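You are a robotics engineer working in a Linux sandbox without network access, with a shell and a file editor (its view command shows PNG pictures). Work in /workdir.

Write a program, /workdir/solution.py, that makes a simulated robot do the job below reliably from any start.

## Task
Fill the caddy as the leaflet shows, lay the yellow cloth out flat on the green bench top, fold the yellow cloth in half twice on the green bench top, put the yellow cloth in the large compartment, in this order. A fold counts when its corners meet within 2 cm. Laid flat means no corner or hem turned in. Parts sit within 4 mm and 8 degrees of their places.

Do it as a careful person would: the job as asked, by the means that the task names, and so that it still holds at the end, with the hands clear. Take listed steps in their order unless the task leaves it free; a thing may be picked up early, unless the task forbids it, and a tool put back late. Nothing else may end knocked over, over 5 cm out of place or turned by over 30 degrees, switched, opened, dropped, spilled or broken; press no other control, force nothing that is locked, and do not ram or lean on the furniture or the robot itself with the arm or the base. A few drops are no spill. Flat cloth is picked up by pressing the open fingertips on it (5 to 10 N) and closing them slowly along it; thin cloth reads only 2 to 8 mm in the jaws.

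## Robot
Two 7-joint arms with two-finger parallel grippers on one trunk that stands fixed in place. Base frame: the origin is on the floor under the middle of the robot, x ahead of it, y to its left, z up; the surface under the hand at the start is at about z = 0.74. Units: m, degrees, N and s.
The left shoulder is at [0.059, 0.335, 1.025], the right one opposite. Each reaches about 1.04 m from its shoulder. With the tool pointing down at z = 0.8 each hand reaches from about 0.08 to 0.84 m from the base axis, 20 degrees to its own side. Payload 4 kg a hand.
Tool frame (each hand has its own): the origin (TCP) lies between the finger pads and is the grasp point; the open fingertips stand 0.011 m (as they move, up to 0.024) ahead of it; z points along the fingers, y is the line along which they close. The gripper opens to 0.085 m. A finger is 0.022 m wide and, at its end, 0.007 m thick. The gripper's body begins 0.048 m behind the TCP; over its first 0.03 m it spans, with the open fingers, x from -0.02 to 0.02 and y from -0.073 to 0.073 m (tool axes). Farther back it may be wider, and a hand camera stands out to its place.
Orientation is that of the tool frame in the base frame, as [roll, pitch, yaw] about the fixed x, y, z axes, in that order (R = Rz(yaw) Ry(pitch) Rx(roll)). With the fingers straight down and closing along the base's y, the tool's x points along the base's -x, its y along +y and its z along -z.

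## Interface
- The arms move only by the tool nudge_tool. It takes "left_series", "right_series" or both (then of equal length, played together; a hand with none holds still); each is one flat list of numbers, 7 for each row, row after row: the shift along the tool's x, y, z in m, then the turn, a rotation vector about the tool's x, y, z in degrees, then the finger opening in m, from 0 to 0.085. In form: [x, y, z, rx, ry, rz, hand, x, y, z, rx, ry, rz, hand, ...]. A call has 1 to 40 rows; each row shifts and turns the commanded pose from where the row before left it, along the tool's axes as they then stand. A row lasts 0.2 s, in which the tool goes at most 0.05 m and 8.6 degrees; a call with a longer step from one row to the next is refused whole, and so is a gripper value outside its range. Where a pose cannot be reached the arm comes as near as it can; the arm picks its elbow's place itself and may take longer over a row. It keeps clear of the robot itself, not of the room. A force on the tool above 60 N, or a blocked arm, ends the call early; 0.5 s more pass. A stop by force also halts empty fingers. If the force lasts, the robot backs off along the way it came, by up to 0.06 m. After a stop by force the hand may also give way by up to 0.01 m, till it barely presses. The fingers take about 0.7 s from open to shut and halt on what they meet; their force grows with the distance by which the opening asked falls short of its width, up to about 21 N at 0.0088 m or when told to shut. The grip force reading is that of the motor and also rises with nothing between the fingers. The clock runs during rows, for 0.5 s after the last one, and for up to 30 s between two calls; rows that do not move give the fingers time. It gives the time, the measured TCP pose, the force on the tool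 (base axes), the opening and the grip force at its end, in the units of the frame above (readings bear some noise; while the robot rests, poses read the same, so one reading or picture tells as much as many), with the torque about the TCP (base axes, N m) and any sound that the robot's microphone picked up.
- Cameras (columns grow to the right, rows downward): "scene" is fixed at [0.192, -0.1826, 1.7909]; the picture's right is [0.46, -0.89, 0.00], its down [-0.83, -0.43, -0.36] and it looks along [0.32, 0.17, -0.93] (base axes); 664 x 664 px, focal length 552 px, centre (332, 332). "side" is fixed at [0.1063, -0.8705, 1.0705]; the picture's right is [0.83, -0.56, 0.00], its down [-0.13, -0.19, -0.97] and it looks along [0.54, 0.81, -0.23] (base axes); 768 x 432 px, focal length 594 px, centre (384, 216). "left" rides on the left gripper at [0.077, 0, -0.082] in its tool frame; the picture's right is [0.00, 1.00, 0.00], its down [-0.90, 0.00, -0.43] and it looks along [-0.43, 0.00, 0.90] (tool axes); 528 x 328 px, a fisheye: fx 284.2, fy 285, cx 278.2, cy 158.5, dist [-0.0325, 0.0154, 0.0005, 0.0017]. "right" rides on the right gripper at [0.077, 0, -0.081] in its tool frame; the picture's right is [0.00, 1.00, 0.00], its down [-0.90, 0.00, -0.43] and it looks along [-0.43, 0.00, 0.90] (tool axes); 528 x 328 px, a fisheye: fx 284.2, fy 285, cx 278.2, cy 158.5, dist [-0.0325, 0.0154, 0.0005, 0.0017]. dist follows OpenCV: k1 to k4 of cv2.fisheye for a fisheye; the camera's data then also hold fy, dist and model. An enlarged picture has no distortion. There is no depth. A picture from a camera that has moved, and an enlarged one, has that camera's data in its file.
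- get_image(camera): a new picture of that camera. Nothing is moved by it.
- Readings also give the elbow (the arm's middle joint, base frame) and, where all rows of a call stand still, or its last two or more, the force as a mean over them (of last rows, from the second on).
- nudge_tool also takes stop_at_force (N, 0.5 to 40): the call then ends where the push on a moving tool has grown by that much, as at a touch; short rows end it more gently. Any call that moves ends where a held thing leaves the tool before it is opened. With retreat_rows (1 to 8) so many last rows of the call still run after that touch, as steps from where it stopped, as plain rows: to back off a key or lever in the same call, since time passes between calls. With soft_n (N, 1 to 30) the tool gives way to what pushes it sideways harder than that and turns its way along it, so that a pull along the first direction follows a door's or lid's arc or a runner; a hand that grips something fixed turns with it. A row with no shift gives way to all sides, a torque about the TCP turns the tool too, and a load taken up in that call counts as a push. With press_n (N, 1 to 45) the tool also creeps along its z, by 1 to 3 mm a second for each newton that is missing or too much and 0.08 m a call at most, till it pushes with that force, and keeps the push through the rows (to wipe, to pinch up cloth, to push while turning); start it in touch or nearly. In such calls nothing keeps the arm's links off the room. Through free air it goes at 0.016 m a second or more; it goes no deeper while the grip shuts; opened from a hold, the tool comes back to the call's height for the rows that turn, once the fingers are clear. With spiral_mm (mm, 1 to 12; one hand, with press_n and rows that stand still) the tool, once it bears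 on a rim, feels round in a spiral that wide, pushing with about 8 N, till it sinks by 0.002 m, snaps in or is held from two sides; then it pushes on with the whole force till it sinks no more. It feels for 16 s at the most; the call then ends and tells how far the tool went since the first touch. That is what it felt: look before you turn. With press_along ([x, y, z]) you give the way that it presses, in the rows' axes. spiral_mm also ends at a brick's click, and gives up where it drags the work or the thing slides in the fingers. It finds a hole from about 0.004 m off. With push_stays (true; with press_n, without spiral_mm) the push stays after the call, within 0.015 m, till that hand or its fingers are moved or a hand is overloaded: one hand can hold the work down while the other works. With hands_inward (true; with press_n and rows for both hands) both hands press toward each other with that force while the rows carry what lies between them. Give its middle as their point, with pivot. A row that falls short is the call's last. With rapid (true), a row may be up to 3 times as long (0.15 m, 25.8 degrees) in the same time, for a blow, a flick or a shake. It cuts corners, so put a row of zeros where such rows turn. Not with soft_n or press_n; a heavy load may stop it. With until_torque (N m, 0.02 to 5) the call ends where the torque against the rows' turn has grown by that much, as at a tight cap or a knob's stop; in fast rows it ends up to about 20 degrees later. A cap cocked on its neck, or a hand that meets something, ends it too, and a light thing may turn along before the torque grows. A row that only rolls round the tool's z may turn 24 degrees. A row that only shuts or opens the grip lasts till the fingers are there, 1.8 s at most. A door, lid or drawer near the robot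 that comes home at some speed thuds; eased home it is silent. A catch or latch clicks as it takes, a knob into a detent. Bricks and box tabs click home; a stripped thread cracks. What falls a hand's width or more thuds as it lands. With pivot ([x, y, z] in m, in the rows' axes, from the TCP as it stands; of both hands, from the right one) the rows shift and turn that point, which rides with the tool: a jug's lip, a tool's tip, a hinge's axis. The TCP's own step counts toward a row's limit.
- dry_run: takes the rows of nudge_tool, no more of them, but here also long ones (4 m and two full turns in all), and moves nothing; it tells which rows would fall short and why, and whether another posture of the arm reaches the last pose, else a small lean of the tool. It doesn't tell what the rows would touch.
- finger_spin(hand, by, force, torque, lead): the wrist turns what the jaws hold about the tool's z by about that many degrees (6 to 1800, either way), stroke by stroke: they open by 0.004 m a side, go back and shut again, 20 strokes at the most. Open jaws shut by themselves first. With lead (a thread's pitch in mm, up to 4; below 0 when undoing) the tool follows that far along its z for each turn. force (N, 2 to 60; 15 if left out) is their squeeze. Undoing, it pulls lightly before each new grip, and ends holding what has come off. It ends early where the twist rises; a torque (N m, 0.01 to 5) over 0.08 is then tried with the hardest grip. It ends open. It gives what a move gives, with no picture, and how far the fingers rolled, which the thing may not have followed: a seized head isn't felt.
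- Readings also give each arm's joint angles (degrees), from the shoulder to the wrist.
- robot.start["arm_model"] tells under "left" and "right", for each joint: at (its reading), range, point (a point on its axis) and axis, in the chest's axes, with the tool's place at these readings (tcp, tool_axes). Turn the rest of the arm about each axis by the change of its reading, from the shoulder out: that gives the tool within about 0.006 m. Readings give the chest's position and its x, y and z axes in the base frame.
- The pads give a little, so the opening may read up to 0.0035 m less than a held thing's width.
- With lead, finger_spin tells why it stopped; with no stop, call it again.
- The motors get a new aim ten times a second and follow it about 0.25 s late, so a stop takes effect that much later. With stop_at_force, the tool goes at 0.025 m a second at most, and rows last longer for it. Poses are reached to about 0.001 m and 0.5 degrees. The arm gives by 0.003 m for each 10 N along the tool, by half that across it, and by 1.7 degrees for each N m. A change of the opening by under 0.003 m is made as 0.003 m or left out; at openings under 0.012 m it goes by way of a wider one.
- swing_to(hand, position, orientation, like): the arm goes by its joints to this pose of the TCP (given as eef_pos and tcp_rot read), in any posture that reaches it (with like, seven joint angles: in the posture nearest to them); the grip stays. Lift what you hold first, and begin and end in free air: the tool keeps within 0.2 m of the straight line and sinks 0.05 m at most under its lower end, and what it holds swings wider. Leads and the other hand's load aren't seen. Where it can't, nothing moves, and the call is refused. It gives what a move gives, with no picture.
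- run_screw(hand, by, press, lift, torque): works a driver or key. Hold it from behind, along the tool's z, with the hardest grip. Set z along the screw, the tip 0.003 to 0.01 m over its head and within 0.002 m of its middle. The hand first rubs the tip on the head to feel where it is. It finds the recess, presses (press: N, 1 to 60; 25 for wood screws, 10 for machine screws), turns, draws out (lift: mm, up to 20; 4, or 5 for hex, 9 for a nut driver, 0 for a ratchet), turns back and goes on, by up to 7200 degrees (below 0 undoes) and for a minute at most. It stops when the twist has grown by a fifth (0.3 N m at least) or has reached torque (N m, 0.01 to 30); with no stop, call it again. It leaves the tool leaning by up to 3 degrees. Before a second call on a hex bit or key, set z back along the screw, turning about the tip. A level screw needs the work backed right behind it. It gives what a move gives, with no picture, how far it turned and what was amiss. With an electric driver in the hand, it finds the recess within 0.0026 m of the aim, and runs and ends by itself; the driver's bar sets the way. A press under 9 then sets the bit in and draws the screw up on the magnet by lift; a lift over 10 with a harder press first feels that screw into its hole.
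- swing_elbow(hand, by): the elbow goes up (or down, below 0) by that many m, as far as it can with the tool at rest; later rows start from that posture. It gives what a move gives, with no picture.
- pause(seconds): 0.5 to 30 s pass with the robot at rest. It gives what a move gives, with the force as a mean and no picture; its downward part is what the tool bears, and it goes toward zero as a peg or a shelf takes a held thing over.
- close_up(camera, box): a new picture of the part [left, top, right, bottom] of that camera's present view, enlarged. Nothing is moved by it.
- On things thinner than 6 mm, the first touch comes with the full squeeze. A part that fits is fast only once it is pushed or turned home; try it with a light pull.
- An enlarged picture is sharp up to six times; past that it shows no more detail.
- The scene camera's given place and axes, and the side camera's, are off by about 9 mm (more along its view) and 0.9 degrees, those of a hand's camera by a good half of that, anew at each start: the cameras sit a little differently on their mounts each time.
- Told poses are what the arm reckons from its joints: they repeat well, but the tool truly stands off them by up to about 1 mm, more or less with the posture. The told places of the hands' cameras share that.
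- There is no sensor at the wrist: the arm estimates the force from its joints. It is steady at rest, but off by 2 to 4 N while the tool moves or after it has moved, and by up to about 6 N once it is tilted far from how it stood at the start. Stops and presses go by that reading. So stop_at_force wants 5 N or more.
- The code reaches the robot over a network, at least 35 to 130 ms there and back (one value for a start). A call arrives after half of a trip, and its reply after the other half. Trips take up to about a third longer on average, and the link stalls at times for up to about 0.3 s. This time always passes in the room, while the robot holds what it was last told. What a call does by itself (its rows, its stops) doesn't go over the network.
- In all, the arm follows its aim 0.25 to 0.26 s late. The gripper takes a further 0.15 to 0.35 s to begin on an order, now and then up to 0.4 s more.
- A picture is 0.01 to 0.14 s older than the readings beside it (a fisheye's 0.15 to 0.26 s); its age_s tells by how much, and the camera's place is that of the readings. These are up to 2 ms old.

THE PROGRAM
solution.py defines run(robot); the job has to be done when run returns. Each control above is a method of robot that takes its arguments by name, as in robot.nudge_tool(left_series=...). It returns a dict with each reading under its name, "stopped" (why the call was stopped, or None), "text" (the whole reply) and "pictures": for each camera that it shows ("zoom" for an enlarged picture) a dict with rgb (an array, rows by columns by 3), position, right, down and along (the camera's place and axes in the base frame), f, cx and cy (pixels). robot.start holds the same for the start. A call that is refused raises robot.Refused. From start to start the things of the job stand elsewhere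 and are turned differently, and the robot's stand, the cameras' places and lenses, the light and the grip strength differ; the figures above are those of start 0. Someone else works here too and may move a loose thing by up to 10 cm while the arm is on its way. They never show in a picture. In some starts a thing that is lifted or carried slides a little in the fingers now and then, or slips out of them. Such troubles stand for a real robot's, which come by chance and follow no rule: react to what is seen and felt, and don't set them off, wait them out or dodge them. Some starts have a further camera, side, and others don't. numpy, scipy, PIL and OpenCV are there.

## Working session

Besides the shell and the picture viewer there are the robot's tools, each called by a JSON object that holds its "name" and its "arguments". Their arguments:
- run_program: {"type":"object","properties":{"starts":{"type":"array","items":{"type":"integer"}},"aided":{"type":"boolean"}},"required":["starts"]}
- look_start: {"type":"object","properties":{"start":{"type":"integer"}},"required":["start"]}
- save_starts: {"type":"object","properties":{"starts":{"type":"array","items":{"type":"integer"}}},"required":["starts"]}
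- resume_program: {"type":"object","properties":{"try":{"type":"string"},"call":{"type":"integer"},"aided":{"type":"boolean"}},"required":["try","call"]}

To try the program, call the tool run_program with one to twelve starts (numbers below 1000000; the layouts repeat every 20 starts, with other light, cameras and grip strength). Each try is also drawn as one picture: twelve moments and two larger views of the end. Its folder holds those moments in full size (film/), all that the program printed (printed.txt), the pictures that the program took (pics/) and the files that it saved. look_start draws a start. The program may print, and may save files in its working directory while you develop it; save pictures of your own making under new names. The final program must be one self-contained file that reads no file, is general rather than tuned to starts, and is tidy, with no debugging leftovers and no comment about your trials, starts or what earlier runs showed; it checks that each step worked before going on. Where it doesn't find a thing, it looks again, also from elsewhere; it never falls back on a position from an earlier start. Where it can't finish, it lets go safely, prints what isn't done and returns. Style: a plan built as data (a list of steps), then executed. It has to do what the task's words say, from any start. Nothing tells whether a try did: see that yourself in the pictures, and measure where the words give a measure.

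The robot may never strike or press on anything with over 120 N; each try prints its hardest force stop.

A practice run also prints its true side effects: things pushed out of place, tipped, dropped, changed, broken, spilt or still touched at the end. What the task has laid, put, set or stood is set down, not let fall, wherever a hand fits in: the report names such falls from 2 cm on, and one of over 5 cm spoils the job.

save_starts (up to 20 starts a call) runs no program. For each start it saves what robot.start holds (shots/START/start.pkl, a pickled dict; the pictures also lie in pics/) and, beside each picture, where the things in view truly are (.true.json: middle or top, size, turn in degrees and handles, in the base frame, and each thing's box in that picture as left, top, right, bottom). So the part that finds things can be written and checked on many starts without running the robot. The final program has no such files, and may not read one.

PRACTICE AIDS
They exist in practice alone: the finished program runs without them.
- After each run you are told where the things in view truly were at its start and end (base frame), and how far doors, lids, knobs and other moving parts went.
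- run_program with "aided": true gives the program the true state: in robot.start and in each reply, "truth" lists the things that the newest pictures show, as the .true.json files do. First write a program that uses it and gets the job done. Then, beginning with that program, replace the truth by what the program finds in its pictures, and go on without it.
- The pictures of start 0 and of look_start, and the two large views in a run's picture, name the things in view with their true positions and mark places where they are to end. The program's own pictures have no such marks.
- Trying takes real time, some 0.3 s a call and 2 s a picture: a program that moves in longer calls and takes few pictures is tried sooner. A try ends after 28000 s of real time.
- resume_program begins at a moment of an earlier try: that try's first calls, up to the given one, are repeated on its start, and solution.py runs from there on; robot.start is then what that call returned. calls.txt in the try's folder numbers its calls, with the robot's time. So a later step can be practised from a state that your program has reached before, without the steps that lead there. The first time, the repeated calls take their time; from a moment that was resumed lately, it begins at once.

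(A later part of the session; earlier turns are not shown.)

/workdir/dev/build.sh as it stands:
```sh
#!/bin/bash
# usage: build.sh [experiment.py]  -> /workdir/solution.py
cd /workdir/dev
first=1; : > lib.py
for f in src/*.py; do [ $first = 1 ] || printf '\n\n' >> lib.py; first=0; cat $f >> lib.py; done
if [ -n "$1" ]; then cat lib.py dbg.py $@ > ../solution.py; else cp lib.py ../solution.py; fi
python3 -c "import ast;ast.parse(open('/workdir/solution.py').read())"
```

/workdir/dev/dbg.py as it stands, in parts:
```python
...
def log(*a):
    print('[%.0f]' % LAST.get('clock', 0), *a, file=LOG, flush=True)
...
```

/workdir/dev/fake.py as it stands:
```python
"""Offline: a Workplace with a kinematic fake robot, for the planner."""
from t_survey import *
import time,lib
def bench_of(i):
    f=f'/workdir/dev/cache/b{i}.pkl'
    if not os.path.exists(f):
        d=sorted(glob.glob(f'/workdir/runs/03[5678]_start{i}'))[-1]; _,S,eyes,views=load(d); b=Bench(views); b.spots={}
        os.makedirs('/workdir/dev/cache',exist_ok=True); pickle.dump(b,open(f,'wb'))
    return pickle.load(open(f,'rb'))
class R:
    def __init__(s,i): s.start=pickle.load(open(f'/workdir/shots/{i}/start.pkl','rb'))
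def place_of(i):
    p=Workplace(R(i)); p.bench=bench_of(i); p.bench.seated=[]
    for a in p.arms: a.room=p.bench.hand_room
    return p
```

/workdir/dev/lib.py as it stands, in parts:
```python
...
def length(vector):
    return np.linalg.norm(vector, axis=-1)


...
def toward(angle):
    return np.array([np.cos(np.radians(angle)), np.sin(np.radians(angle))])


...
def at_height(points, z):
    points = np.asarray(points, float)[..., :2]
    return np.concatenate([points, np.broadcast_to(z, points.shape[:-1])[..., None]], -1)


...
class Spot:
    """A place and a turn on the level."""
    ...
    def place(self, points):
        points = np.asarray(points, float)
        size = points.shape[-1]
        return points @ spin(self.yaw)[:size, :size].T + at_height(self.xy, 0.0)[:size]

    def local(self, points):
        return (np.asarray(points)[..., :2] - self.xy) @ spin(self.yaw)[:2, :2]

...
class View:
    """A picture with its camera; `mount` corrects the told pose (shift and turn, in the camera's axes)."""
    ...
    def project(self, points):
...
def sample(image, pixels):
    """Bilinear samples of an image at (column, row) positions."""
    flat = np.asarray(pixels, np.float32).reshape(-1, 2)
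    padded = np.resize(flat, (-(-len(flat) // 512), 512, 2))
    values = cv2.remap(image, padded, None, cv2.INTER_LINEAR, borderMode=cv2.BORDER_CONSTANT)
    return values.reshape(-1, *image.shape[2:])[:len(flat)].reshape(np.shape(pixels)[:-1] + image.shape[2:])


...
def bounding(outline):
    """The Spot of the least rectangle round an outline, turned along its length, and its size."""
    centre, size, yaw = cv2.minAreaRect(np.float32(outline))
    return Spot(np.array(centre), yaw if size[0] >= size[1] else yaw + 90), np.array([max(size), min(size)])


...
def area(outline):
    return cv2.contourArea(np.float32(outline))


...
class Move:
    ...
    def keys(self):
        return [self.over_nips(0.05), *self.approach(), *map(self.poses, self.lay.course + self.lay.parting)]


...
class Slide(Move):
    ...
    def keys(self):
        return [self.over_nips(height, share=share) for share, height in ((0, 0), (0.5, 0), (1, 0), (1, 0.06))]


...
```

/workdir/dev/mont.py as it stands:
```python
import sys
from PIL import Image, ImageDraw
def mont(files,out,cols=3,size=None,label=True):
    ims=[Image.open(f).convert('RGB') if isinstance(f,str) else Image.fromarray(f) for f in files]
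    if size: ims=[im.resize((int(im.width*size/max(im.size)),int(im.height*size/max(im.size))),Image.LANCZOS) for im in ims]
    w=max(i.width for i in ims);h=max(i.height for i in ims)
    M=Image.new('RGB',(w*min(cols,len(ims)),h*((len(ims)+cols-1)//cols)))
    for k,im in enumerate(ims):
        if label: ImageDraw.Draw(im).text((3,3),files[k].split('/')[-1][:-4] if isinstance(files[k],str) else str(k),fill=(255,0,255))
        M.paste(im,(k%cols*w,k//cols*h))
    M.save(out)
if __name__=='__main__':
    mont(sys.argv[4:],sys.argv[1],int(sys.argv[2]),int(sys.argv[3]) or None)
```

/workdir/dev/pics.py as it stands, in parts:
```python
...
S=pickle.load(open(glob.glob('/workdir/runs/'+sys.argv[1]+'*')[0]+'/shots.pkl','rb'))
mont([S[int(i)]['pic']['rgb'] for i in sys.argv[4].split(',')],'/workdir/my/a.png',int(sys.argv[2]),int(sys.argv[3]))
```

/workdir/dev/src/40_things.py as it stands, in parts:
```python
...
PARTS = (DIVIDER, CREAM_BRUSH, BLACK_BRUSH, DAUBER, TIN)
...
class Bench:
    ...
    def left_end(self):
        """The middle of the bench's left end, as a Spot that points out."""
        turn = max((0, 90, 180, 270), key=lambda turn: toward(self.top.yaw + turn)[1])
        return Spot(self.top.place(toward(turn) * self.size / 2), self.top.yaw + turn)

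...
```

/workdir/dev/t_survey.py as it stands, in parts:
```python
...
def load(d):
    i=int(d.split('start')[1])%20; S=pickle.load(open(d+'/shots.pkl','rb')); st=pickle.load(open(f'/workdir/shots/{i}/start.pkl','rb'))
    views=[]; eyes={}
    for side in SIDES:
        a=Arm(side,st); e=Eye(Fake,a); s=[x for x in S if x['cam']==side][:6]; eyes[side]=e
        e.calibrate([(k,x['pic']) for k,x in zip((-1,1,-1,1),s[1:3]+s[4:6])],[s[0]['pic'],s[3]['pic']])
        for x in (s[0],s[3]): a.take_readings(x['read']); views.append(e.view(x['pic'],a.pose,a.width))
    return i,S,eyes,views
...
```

```bash
cd /workdir/dev; ./build.sh; cat > t179.py <<'E'
from fake import *
lib.log=lambda *a: None
S,M=pickle.load(open('/workdir/runs/157_start179/sheets.pkl','rb'))
SH=pickle.load(open('/workdir/runs/157_start179/shots.pkl','rb'))
s=S[13]; sp,size=bounding(s['line']); print(sp,size,s['truth']['own_corners'])
rd=SH[s['n']-1]['read']; print(rd['left_joint angles'],rd['right_joint angles'])
for sh in SH[::-1]:
    for t in sh['truth'] or []:
        if 'bench' in t['name']: bt=t
print(bt)
p=place_of(19); p.bench.seated=list(PARTS); print(p.bench.left_end(), p.bench.top, p.bench.size, p.bench.caddy)
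print([t for t in SH[0]['truth'] if 'caddy' in t['name']] , [ (t['name'],t['centre']) for sh in SH[:8] for t in sh['truth'] or [] if 'caddy' in t['name']][:1])
E
python3 t179.py; sed -n 1,30p ../runs/157_start179/log.txt | cut -c1-150; sed -n '/^class Bench/,$p' src/40_things.py
```

```text
Spot(xy=array([0.4108, 0.5653]), yaw=135.6589813232422) [0.1507 0.1496] [[0.415, 0.627, 0.692], [0.409, 0.628, 0.69], [0.41, 0.623, 0.683], [0.406, 0.638, 0.706]]
[-41.9, 21.7, -14.8, 71.5, 5.4, 87.4, -17.1] [-68.6, 16.5, -28.3, 94.2, 8.4, 71.4, 108.7]
{'name': 'green bench top', 'top': [0.63, -0.05, 0.74], 'size': [1.28, 0.68], 'yaw': -90.0}
Spot(xy=array([0.628, 0.597]), yaw=90.0) Spot(xy=array([ 0.628, -0.051]), yaw=90.0) [1.296 0.702] Spot(xy=array([ 0.5409, -0.3873]), yaw=np.float64(326.52270821358036))
[{'name': 'wooden caddy', 'centre': [0.541, -0.388, 0.755], 'size': [0.228, 0.344, 0.03], 'yaw': -34.0, 'tilt': 0, 'foot_top_z': [0.74, 0.77]}] [('wooden caddy', [0.541, -0.388, 0.755])]
[0] STEP look over the bench 0
[24] STEP put the divider in its place 18
[41] caddy ([1.5, -3.1], 0.6)
[46] examine divider 0.91 ([-0.2, -0.3], -0.3) ([3.9, -0.9], 0.0)
[51] pre divider 1.0 [0.1 0. ] ([0.1, 0.3], -0.3)
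[59] picked divider right 0 0.008 1.0 [ 0.3 -0.3] ([-0.0, 0.6], -0.4)
[70] hover ([-0.5, -1.5], 0.49) in hand [-0.1, 0.5, 0.6, 12] -12 -0.0
[82] foot 23.3 left -0.2 [-1.67 -0.27  7.13] [-0.0, 0.8, -0.3, 0]
[90] SEATED divider rise -0.2 [0.8 0.7] 0 0 caddy ([0.3, -4.5], 0.49)
[90] STEP put the cream brush in its place 45
[97] caddy ([1.7, -3.1], 0.39)
[102] examine cream brush 1.0 ([-0.5, -1.1], 0.0) ([-2.2, 1.1], -1.0)
[106] pre cream brush 0.96 [-0.7 -0.2] ([1.2, 1.3], -0.0)
[114] picked cream brush right 0 0.0308 0.89 [-0.3 -0.2] ([0.5, 1.6], 0.0)
[124] hover ([-0.8, -1.5], 0.3) in hand [-0.5, 0.5, 0.3, 6] -6 -0.0
[135] foot 8.4 left 0.1 [-1.3  -0.34  5.52] [-0.3, -0.0, 0.1, 0]
[142] SEATED cream brush rise -0.1 [ 1.1 -0.5] 0 0 caddy ([-1.0, -2.9], 0.3)
[142] STEP put the black brush in its place 70
[149] caddy ([1.4, -2.8], 0.39)
[155] examine black brush 0.9 ([0.5, -1.2], -0.4) ([-3.3, -1.4], -3.0)
[159] pre black brush 0.95 [0.4 0.1] ([-0.9, 1.1], -0.5)
[167] picked black brush right 0 0.0312 0.91 [ 1.  -0.2] ([-1.8, 0.7], -0.3)
[174] hover ([-1.3, -1.4], 0.42) in hand [0.5, 0.5, 0.7, 6] 6 0.0
[185] foot 6.7 left 0.1 [-0.65  2.07  5.29] [1.6, 0.3, 0.1, 0]
[192] SEATED black brush rise -0.2 [-0.2  1.1] 0 0 caddy ([0.6, 1.1], -0.58)
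[192] STEP put the dauber in its place 95
[199] caddy ([1.6, -1.8], -0.3)
[204] examine dauber 0.84 ([1.0, -0.9], 0) ([2.0, -4.0], 0)
[206] pre dauber 0.97 [ 0.4 -0.3] ([1.1, 0.2], 0)
[215] picked dauber right 0 0.0316 0.96 [0.7 0.1] ([0.7, -0.6], 0)
class Bench:
    """What is known of the bench top and of the things on it."""

    def __init__(self, views):
        chart = Chart(views, BENCH, (0.62, 0.0), np.array([0.55, 0.9]), 0.003)
        greens = chart.outlines(chart.opened(is_green(chart), 0.012))
        if not greens or area(greens[0]) < 0.2:
            raise Trouble("the green bench top is not in sight")
        self.top, self.size = bounding(np.vstack([line for line in greens if area(line) > 0.02]))
        self.reach = np.abs(spin(self.top.yaw)[:2, :2]) @ self.size / 2 + 0.02
        white = (chart.red > 0.15) & (chart.red < 0.45) & (chart.blue > 0.0) & (chart.light > -0.35)
        sheets = [line for line in chart.outlines(chart.opened(white & (self.inset(chart.points) > 0.015), 0.007))
                  if area(line) > 0.002]
        self.leaflet = Patch(chart, chart.filled(hull(np.vstack(sheets))) if sheets else np.zeros_like(white))
        self.caddy, self.cloth = None, None
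        self.spots, self.seated = {}, []        # the parts that stand on the bench, and those that are in their places
        self.update(views)

    def update(self, views, but=None):
        """Finds the caddy, the cloth and the loose parts, leaving out one, anew in views of the whole bench."""
        self.caddy = find_caddy(views, self.top.xy, self.reach, self.leaflet) if self.caddy is None else (
            fit_caddy(views, self.caddy) or find_caddy(views, self.top.xy, self.reach, self.leaflet))
        if self.caddy is None:
            raise Trouble("the caddy is not in sight")
        chart = Chart(views, BENCH + 0.01, self.top.xy, self.reach, 0.0025)
        self.cloth = Patch(chart, is_yellow(chart) & (self.inset(chart.points) > 0) & (self.leaflet.gap(chart.points) > 0.004))
        self.spots = {}
        for part in PARTS:
            if part is not but and part not in self.seated:
                if (spot := self.search(views, part, self.top.xy, self.reach, 0.0025)) is not None:
                    self.spots[part] = spot

    def inset(self, points):
        """How far points lie within the bench's edges."""
        return -self.top.gap(points, self.size)

    def left_end(self):
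        """The middle of the bench's left end, as a Spot that points out."""
        turn = max((0, 90, 180, 270), key=lambda turn: toward(self.top.yaw + turn)[1])
        return Spot(self.top.place(toward(turn) * self.size / 2), self.top.yaw + turn)

    def sight_end(self, views, near):
        """Measures anew where the bench's left end lies, if the views show it near a point."""
        end = self.left_end()
        end = replace(end, xy=end.place([0.0, end.local(near)[1]]))
        chart = Chart(views, BENCH, end.xy, 0.13, 0.001)
        lines = end.place(block(np.arange(-0.0145, 0.015, 0.001), np.arange(-0.11, 0.11, 0.002), [0.0])).reshape(30, -1, 3)
        green, seen, cloth = (chart.read(mask, lines) for mask in (is_green(chart), chart.seen, is_yellow(chart)))
        clean = (green[0] > 0.5) & (green[-1] < 0.5) & (seen.min(0) > 0.5) & (cloth.max(0) < 0.5)
        if clean.sum() > 5:
            shift = 0.001 * np.median(green.sum(0)[clean]) - 0.015
            self.top = replace(self.top, xy=self.top.xy + shift * toward(end.yaw))
            log('  end shift',round(shift*1000,1),int(clean.sum()),'err',(t:=truth('bench')) and round(1000*(self.left_end().xy[1]-t['top'][1]-0.65),1))

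    def room(self, points, but=None):
        """The distance from points to the nearest thing, leaving out one part or the cloth."""
        gaps = [self.leaflet.gap(points), self.caddy.gap(points, CADDY_SIZE)]
        gaps += [spot.gap(points, part.size) for part, spot in self.spots.items() if part is not but]
        return np.min(gaps + ([] if but is self.cloth else [self.cloth.gap(points)]), axis=0)

    def height(self, points):
        """How high above the bench the known things stand at these points."""
        gap = self.caddy.gap(points, CADDY_SIZE)
        within = np.where(self.compartment_room(points) > 0, CADDY_FLOOR, CADDY_FLOOR + TIN.rim)
        heights = [np.where(gap < -CADDY_WALL - 0.002, within - BENCH, (gap < 0.002) * (CADDY_TOP - BENCH)),
                   0.012 * (self.cloth.gap(points) < 0)]
        heights += [(spot.gap(points, part.size) < 0.002) * part.size[2] for part, spot in self.spots.items()]
        heights += [(part.seat_in(self.caddy).gap(points, part.size) < 0.001) * (part.size[2] + CADDY_FLOOR - BENCH)
                    for part in self.seated]
        return np.max(heights, axis=0)

    def compartment_room(self, points):
        """How far points lie within the large compartment."""
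        return -replace(self.caddy, xy=self.caddy.place(COMPARTMENT[0])).gap(points, COMPARTMENT[1])

    def hand_room(self, pose):
        """How far a hand in this pose keeps from the leaflet, which leans back."""
        centres, radii = pose.pos + HAND_BALLS[:, :3] @ pose.axes.T, HAND_BALLS[:, 3]
        gaps = self.leaflet.gap(centres - np.outer(centres[:, 2] - BENCH, [0.35, 0.0, 0.0]))
        return float(np.min(np.maximum(gaps, centres[:, 2] - LEAFLET_TOP) - radii))

    def search(self, views, part, centre, reach, cell):
        """The Spot on the open bench top that looks most like a part, or None."""
        chart = Chart(views, BENCH + part.size[2] - 0.004, centre, reach, cell)
        like = likeness(chart, part.colour, 0.0025 if part.bristles else 0.001)
        like *= (self.inset(chart.points) > -0.02) & (self.leaflet.gap(chart.points) > 0) & ~is_yellow(chart)
        like *= self.caddy.gap(chart.points, CADDY_SIZE) > 0.002
        foreign = np.float32(~is_green(chart) & ~is_yellow(chart) & (self.inset(chart.points) > 0))
        core = np.maximum(np.subtract(part.size[:2], 0.01), 0.006)
        step = 180 if part.round else 3 if part is DIVIDER else 10
        score, spot = chart.best_fit(like, -0.6 * np.maximum(like, 0.7 * foreign), core, (0.014, 0.026), step)
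        return spot if score > 0.3 else None

    def strays(self, views, centre, reach, cell):
        """Outlines of what lies on the bench and is none of the known things, the largest first."""
        caddy = block(*(np.linspace(-0.5, 0.5, 5) * (side + 0.006) for side in CADDY_SIZE), (BENCH, CADDY_TOP + 0.002))
        lumps = [self.caddy.place(caddy)]
        lumps += [part.seat_in(self.caddy).place(1.1 * part.shape[0]) + CADDY_FLOOR * UP for part in self.seated]
        lumps += [spot.place(1.1 * part.shape[0]) + BENCH * UP for part, spot in self.spots.items()]
        for view in views:
            view.hide(lumps)
            pixels = np.dstack(np.meshgrid(*map(np.arange, view.clear.shape[::-1])))
            view.clear *= self.inset(view.on_level(pixels, BENCH)) > 0.012
        chart = Chart(views, BENCH + 0.02, centre, reach, cell)
        foreign = chart.seen & ~is_green(chart) & ~is_yellow(chart) & (self.leaflet.gap(chart.points) > 0.005)
        return [line for line in chart.outlines(chart.opened(foreign, 0.006)) if area(line) > 0.0002]
```

```bash
cd /workdir/dev; cat > t_stk.py <<'E'
import pickle,glob,numpy as np,sys,cv2
from lib import *
from mont import mont
rows=[]
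for d in sorted(sum((glob.glob('/workdir/runs/'+a) for a in ('145*','150*','157*','158*')),[])):
    try: S,M=pickle.load(open(d+'/sheets.pkl','rb')); SH=pickle.load(open(d+'/shots.pkl','rb'))
    except Exception: continue
    for i,s in enumerate(S):
        t=s['truth']
        if not t: continue
        c=np.array(t['own_corners']); sp,size=bounding(s['line'])
        if not (0.135<size.min() and size.max()<0.185): continue
        xy=max(length((p-r)[:2]) for p in c for r in c); d3=max(length(p-r) for p in c for r in c)
        if xy>0.05 or c[:,2].min()<0.738: continue
        rows.append(dict(xy=xy,d3=d3,run=d[14:],i=i,caddy=c[:,2].min()>0.7455,size=size,fill=area(s['line'])/size.prod(),line=s['line'],c=c,pic=SH[s['n']-1]['pic'],read=SH[s['n']-1]['read'],cam=SH[s['n']-1]['cam']))
pickle.dump(rows,open('cache/stacks.pkl','wb')); print(len(rows))
print(rows[0]['pic'].keys(), rows[0]['pic']['rgb'].shape)
E
python3 t_stk.py; cat src/20_camera.py; sed -n 1,110p src/30_sight.py
```

```text
117
dict_keys(['position', 'right', 'down', 'along', 'f', 'cx', 'cy', 'age_s', 'rgb']) (528, 528, 3)
# ---------------------------------------------------------------- cameras

class View:
    """A picture with its camera; `mount` corrects the told pose (shift and turn, in the camera's axes)."""

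    def __init__(self, picture, mount=np.zeros(6)):
        self.picture = picture
        self.rgb = picture["rgb"]
        told = np.array([picture["right"], picture["down"], picture["along"]]).T
        left, _, right = np.linalg.svd(told)
        self.told_axes, self.told_origin = left @ right, np.array(picture["position"], float)
        self.focal = np.array([picture["f"], picture.get("fy", picture["f"])])
        self.centre = np.array([picture["cx"], picture["cy"]]) - 0.5
        self.fisheye = picture.get("dist") if picture.get("model") == "fisheye" else None
        self.remount(mount)

    def remount(self, mount):
        self.origin = self.told_origin + self.told_axes @ mount[:3]
        self.axes = self.told_axes @ turn_matrix(mount[3:])
        return self

    def _stretch(self, angle):
        return 1 + sum(k * angle ** (2 * n + 2) for n, k in enumerate(self.fisheye))

    def project(self, points):
        local = (np.asarray(points) - self.origin) @ self.axes
        flat = local[..., :2] / np.maximum(local[..., 2:], 1e-3)
        if self.fisheye is not None:
            radius = length(flat)[..., None] + 1e-9
            angle = np.arctan(radius)
            flat = flat * angle * self._stretch(angle) / radius
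        return flat * self.focal + self.centre

    def rays(self, pixels):
        flat = (np.asarray(pixels, float) - self.centre) / self.focal
        if self.fisheye is not None:
            radius = length(flat)[..., None] + 1e-9
            angle = radius
            for _ in range(5):
                angle = radius / self._stretch(angle)
            flat = flat * np.tan(angle) / radius
        return at_height(flat, 1.0) @ self.axes.T

    def on_level(self, pixels, z):
        rays = self.rays(pixels)
        return self.origin + rays * (z - self.origin[2]) / np.minimum(rays[..., 2:], -1e-3)

    def contains(self, pixels, border=3):
        size = np.array(self.rgb.shape[1::-1])
        return np.all((pixels >= border) & (pixels <= size - 1 - border), axis=-1)


def sample(image, pixels):
    """Bilinear samples of an image at (column, row) positions."""
    flat = np.asarray(pixels, np.float32).reshape(-1, 2)
    padded = np.resize(flat, (-(-len(flat) // 512), 512, 2))
    values = cv2.remap(image, padded, None, cv2.INTER_LINEAR, borderMode=cv2.BORDER_CONSTANT)
    return values.reshape(-1, *image.shape[2:])[:len(flat)].reshape(np.shape(pixels)[:-1] + image.shape[2:])


def snap_to_edges(view, image, points, tangents, inward, reach):
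    """Finds, near each model point, the step up of `image` toward `inward`.

    Returns the pixels found, the picture's normals there and the steepness of each step.
    """
    pixels = view.project(points)
    along = unit(view.project(points + 1e-3 * tangents) - pixels)
    normals = across(along)
    normals *= np.sign(np.sum(normals * (view.project(points + 1e-3 * inward) - pixels), -1))[:, None]
    offsets = np.arange(-np.ceil(reach) - 2, np.ceil(reach) + 2.1, 0.5)
    grid = pixels[:, None] + offsets[:, None] * normals[:, None]
    profiles = np.mean([sample(image, grid + slide * along[:, None]) for slide in (-2, -1, 0, 1, 2)], axis=0)
    slope = ndimage.gaussian_filter1d(profiles, 1.3, axis=1, order=1, mode="nearest")
    peaks = (slope >= np.roll(slope, 1, 1)) & (slope >= np.roll(slope, -1, 1)) & (np.abs(offsets) <= reach)
    best = np.argmax(np.where(peaks, slope, 0) * np.exp(-0.5 * (offsets / reach) ** 2), axis=1)
    best = np.clip(best, 1, len(offsets) - 2)
    rows = np.arange(len(points))
    before, top, after = (slope[rows, best + k] for k in (-1, 0, 1))
    fine = np.clip(0.25 * (before - after) / np.minimum(before - 2 * top + after, -1e-9), -0.5, 0.5)
    seen = peaks[rows, best] & view.contains(grid[:, 0]) & view.contains(grid[:, -1])
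    return pixels + (offsets[best] + fine)[:, None] * normals, normals, np.where(seen, 2 * top, 0.0)
def align(pairings, guess, moved, reach, stiffness=0.0):
    """Refines parameters so that model edges fall on the edges found.

    `pairings` holds (view, model points, pixels, normals, weights); `moved(x, view, points)` projects the model.
    Returns the parameters and how far each edge point is still off.
    """
    def misses(x):
        return np.concatenate([np.sum((moved(x, view, points) - pixels) * normals, -1) * weights
                               for view, points, pixels, normals, weights in pairings])

    result = least_squares(lambda x: np.concatenate([misses(x), (x - guess) * np.maximum(stiffness, 1e-3)]), guess,
                           loss="cauchy", f_scale=max(0.4, reach / 6), x_scale=0.01, max_nfev=15)
    return result.x, np.abs(misses(result.x))


CAMERA_PLACE = np.array([0.077, 0.0, -0.081])
CAMERA_AXES = {"right": [0.0, 1.0, 0.0], "down": [-0.9028, 0.0, -0.4301], "along": [-0.4301, 0.0, 0.9028]}
MIDDLE_BOX = (130, 0, 426, 296)
FINGER_BOXES = {-1: (70, 180, 218, 328), 1: (338, 180, 486, 328)}
# Edges of the wide open finger pad on the tool's +y side: two ends in mm, the brighter side, samples.
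PAD_EDGES = (
    ((10.89, 44.40, -24.32), (11.07, 44.31, 5.68), (0, 1, 0), 16),
    ((10.89, 49.54, -24.32), (11.01, 49.44, -4.32), (0, -1, 0), 10),
    ((10.88, 45.20, -25.88), (10.88, 48.20, -25.88), (0, 0, 1), 6),
    ((-11.11, 42.80, -24.18), (-10.94, 42.79, 4.82), (0, -1, 0), 16),
    ((-5.90, 42.50, 10.79), (6.10, 42.49, 10.71), (0, -1, 0), 8),
)


def edge_model(edges):
    """Points, tangents and brighter sides along straight edges that are given in mm."""
    rows = [(point / 1000, unit(np.subtract(end, start)), bright)
            for start, end, bright, count in edges for point in np.linspace(start, end, count)]
    return np.array(rows).transpose(1, 0, 2)


def find_mount(pictures):
    """How a hand camera sits on its mount, from pictures [(side of the finger, picture)] of its own pads."""
    shots = []
    for side, picture in pictures:
        view = View({**picture, **CAMERA_AXES, "position": CAMERA_PLACE})
        shots.append((view, 16 * np.sqrt(view.rgb.astype(np.float32).mean(-1)), edge_model(PAD_EDGES) * [1, side, 1]))
    shifts = block(*(np.arange(-span, span, step) for span, step in ((0.012, 8e-4), (0.012, 8e-4), (0.022, 0.002))))
    scores = 0.0
    for view, image, (points, tangents, bright) in shots:
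        soft, pixels = cv2.GaussianBlur(image, (0, 0), 2.5), view.project(points)
        normals = across(unit(view.project(points + 1e-3 * tangents) - pixels))
        normals *= 4 * np.sign(np.sum(normals * (view.project(points + 1e-3 * bright) - pixels), -1))[:, None]
        moved = view.project(points - (shifts @ view.axes.T)[:, None])
        scores = scores + np.clip(sample(soft, moved + normals) - sample(soft, moved - normals), -25, 25).sum(1)
    mount = np.concatenate([shifts[np.argmax(scores)], np.zeros(3)])
    for reach in (10, 6, 3, 2):
        pairings = []
        for view, image, model in shots:
            pixels, normals, steps = snap_to_edges(view.remount(mount), image, *model, reach)
            pairings.append((view, model[0], pixels, normals, steps > 2))
        mount, _ = align(pairings, mount, lambda x, view, points: view.remount(x).project(points), reach, 20.0)
    return mount


def hand_blocks(opening):
    """Convex lumps, in the tool frame, that cover the fingers and the gripper's body."""
    half, tip = opening / 2, fingertip(opening)
    yield block((-0.032, 0.032), (-0.04, 0.04), (-0.075, -0.067))
    for mirror in ([1, 1, 1], [1, -1, 1]):
        pad = block((-0.012, 0.012), (half - 0.001, half + 0.008), (tip - 0.04, tip + 0.001))
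        back = block((-0.012, 0.012), (half, half + 0.016), (tip - 0.045, tip - 0.009))
        knuckle = block((-0.015, 0.015), (half - 0.002, half + 0.034), (tip - 0.06, tip - 0.038))
        root = block((-0.02, 0.02), (0.002, 0.05), (-0.07,))
        yield from (np.vstack([pad, back]) * mirror, np.vstack([knuckle, root]) * mirror)


class HandView(View):
    """A hand camera's view: `tint` has its colours as shares of the bench's green, `clear` is 0 on the hand."""

    def __init__(self, picture, mount, green, pose, lumps):
        super().__init__({**picture, "position": pose.pos + pose.axes @ CAMERA_PLACE}, mount)
        self.tint = (self.rgb + np.float32(4)) / green
        self.clear = np.ones(self.rgb.shape[:2], np.float32)
        self.hide(pose.pos + lump @ pose.axes.T for lump in lumps)

    def hide(self, lumps):
        """Blanks out convex lumps, each given by points on it."""
        for lump in lumps:
            cv2.fillConvexPoly(self.clear, cv2.convexHull(np.int32(np.round(self.project(lump)))), 0.0)

    def sees(self, points):
        pixels, ahead = self.project(points), unit(points - self.origin) @ self.axes[:, 2]
        return self.contains(pixels) & (sample(self.clear, pixels) > 0.99) & (ahead > 0.3)

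    def redness(self, green_weight):
        return self.tint[..., 0] - green_weight * self.tint[..., 1]

    def green_at(self, points):
        tint = sample(self.tint, self.project(points))
        return tint[..., 0] < 1.16 * tint[..., 1]


class Eye:
    """A hand's camera."""

    def __init__(self, rig, arm):
        self.robot, self.arm = rig.robot, arm
        self.mount, self.green = np.zeros(6), None

    def picture(self, box=None):
        if box is None:
            return self.robot.get_image(camera=self.arm.side)["pictures"][self.arm.side]
        return self.robot.close_up(camera=self.arm.side, box=[float(v) for v in box])["pictures"]["zoom"]
```

```bash
cd /workdir/dev; sed -n 1,100p src/40_things.py | head -5; sed -n '110,211p' src/30_sight.py; cat > t_stk2.py <<'E'
import pickle,numpy as np,sys,cv2
from lib import *
from mont import mont
rows=pickle.load(open('cache/stacks.pkl','rb'))
rows=[r for r in rows if r['size'][0]<0.1615 and r['fill']>0.925]
print(len(rows))
rows.sort(key=lambda r:-r['xy'])
def rect(r,cell=0.0005):
    v=View(r['pic']); sp,size=bounding(r['line']); 
    oc=r['c'][:,:2].mean(0)
    yaw=max((sp.yaw+t for t in (0,90,180,270)),key=lambda y:toward(y+45)@(oc-sp.xy))
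    s=Spot(sp.xy,yaw); g=np.arange(-0.02,0.095,cell)
    P=np.dstack(np.meshgrid(g,g[::-1])); z=(0.746 if r['caddy'] else 0.74)+0.003
    W=at_height(s.place(P.reshape(-1,2)),z)
    im=sample(v.rgb,v.project(W)).reshape(len(g),len(g),3)
    return im,s,g
out=[]
a,b=int(sys.argv[1]),int(sys.argv[2])
for r in rows[a:b]:
    im,s,g=rect(r); L=np.log(im.astype(np.float32).sum(-1)+10)
    hp=cv2.GaussianBlur(L,(0,0),1.2)-cv2.GaussianBlur(L,(0,0),5)
    h=np.uint8(np.clip(128+hp*1500,0,255)); h=np.dstack([h]*3)
    im=np.ascontiguousarray(im)
    for c in r['c']:
        q=s.local(c[:2]); cv2.circle(im,(int((q[0]-g[0])/0.0005),int((g[-1]-q[1])/0.0005)),2,(255,0,0) if c[2]==r['c'][:,2].max() else (0,0,255),-1)
    cv2.putText(im,'%s/%d xy%d 3d%d'%(r['run'][-3:],r['i'],r['xy']*1000,r['d3']*1000),(2,220),0,0.5,(255,255,255),1)
    out.append(np.hstack([im,h]))
mont(out,'/workdir/my/a.png',4,460)
E
python3 t_stk2.py 0 28; cat mont.py
```

```text
# ---------------------------------------------------------------- the things of the job

def likeness(chart, colour, blur=0.0025):
    """How like a colour (red, blue, light) each cell is, from 0 to 1."""
    tones = np.minimum(np.dstack(chart.tones(blur / chart.cell)), (0.85, 1.0, 1.0))

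    def finger_pictures(self):
        return [(side, self.picture(box)) for side, box in FINGER_BOXES.items()]

    def calibrate(self, finger_pictures, bench_pictures):
        self.mount = find_mount(finger_pictures)
        colours = np.concatenate([cv2.blur(picture["rgb"], (3, 3)).reshape(-1, 3) for picture in bench_pictures])
        green = (colours[:, 1] > 1.1 * colours[:, 0]) & (colours[:, 1] > 1.05 * colours[:, 2]) & (colours[:, 1] > 40)
        if green.mean() < 0.03:
            raise Trouble("the green bench top is not in sight")
        self.green = np.median(colours[green], axis=0).astype(np.float32) + 4

    def view(self, picture, pose, opening, held=()):
        return HandView(picture, self.mount, self.green, pose, [*hand_blocks(opening), *held])

    def look(self, box=MIDDLE_BOX, held=()):
        return self.view(self.picture(box), self.arm.pose, self.arm.width, held)


def viewing_pose(target, distance, heading, pitch=0.0):
    """The pose in which the hand's camera has the target in the middle of the free part of its picture."""
    pose = Pose(np.zeros(3), heading, lean_toward(toward(heading), pitch))
    return pose.shifted(target - pose.axes @ (distance * unit([-0.3, 0.0, 0.95]) + CAMERA_PLACE))


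class Chart:
    """Views laid onto a level plane, each cell from the view that shows it best; columns run along x.

    `red` and `blue` are log ratios to green and `light` is the log brightness; all are zero on the bare bench.
    """

    def __init__(self, views, z, centre, reach, cell):
        self.cell, self.corner = cell, np.asarray(centre)[:2] - reach
        columns, rows = np.int32(np.broadcast_to(reach, 2) * 2 / cell) + 1
        self.points = self.corner + cell * np.dstack(np.meshgrid(np.arange(columns), np.arange(rows)))
        self.tint = np.ones((rows, columns, 3), np.float32)
        best, points = np.zeros((rows, columns)), at_height(self.points, z)
        for view in views:
            merit = unit(view.origin - points)[..., 2] * view.sees(points) * view.focal[0] ** 0.1
            soft = cv2.GaussianBlur(view.tint, (0, 0), max(0.5, 0.4 * cell * view.focal[0] / (view.origin[2] - z)))
            self.tint[merit > best] = sample(soft, view.project(points))[merit > best]
            best = np.maximum(best, merit)
        self.seen = best > 0
        self.red, self.blue, self.light = self.tones(0.7)

    def tones(self, blur, haze=1e-3):
        """Red, blue and light; a `haze` over the picture drowns the grain of its dark parts."""
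        red, green, blue = np.log(cv2.GaussianBlur(self.tint, (0, 0), blur) + haze).transpose(2, 0, 1)
        return red - green, blue - green, green

    def cells(self, points):
        return (np.asarray(points)[..., :2] - self.corner) / self.cell

    def read(self, layer, points):
        return sample(np.float32(layer), self.cells(points))

    def outlines(self, mask):
        """The outlines of a mask's patches in base coordinates, the largest first."""
        found, _ = cv2.findContours(np.uint8(mask), cv2.RETR_EXTERNAL, cv2.CHAIN_APPROX_NONE)
        return [self.corner + self.cell * line[:, 0] for line in sorted(found, key=cv2.contourArea, reverse=True)]

    def filled(self, outline):
        return cv2.fillPoly(np.zeros(self.seen.shape, np.uint8), [np.int32(np.round(self.cells(outline)))], 1) > 0

    def gaps(self, mask):
        """The distance from each cell to the mask, below zero inside it."""
        outside, inside = (cv2.distanceTransform(np.uint8(part), cv2.DIST_L2, 5) for part in (~mask, mask))
        return np.clip(outside - inside, -2000, 2000) * self.cell

    def opened(self, mask, width):
        size = int(width / self.cell) | 1
        disc = cv2.getStructuringElement(cv2.MORPH_ELLIPSE, (size, size))
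        return cv2.morphologyEx(np.uint8(mask), cv2.MORPH_OPEN, disc) > 0

    def best_fit(self, inside, around, size, margin, step):
        """The score and Spot of the rectangle with the most `inside` evidence in it and `around` evidence about it."""
        half = int((np.hypot(*size[:2]) / 2 + margin[1]) / self.cell) + 1
        offsets = self.cell * np.dstack(np.meshgrid(*[np.arange(-half, half + 1)] * 2))
        best = (-np.inf, None)
        for yaw in np.arange(0, 180, step):
            gap = Spot(np.zeros(2), yaw).gap(offsets, size)
            zones = ((inside, gap < 0), (around, (gap > margin[0]) & (gap < margin[1])))
            score = sum(cv2.filter2D(np.float32(evidence), -1, np.float32(zone / zone.sum()),
                                     borderType=cv2.BORDER_CONSTANT) for evidence, zone in zones)
            peak = np.unravel_index(np.argmax(score), score.shape)
            if score[peak] > best[0]:
                best = (float(score[peak]), Spot(self.points[peak], float(yaw)))
        return best


def bounding(outline):
    """The Spot of the least rectangle round an outline, turned along its length, and its size."""
    centre, size, yaw = cv2.minAreaRect(np.float32(outline))
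    return Spot(np.array(centre), yaw if size[0] >= size[1] else yaw + 90), np.array([max(size), min(size)])


def hull(points):
    return cv2.convexHull(np.float32(points))[:, 0].astype(float)


def area(outline):
    return cv2.contourArea(np.float32(outline))
88
import sys
from PIL import Image, ImageDraw
def mont(files,out,cols=3,size=None,label=True):
    ims=[Image.open(f).convert('RGB') if isinstance(f,str) else Image.fromarray(f) for f in files]
    if size: ims=[im.resize((int(im.width*size/max(im.size)),int(im.height*size/max(im.size))),Image.LANCZOS) for im in ims]
    w=max(i.width for i in ims);h=max(i.height for i in ims)
    M=Image.new('RGB',(w*min(cols,len(ims)),h*((len(ims)+cols-1)//cols)))
    for k,im in enumerate(ims):
        if label: ImageDraw.Draw(im).text((3,3),files[k].split('/')[-1][:-4] if isinstance(files[k],str) else str(k),fill=(255,0,255))
        M.paste(im,(k%cols*w,k//cols*h))
    M.save(out)
if __name__=='__main__':
    mont(sys.argv[4:],sys.argv[1],int(sys.argv[2]),int(sys.argv[3]) or None)
```

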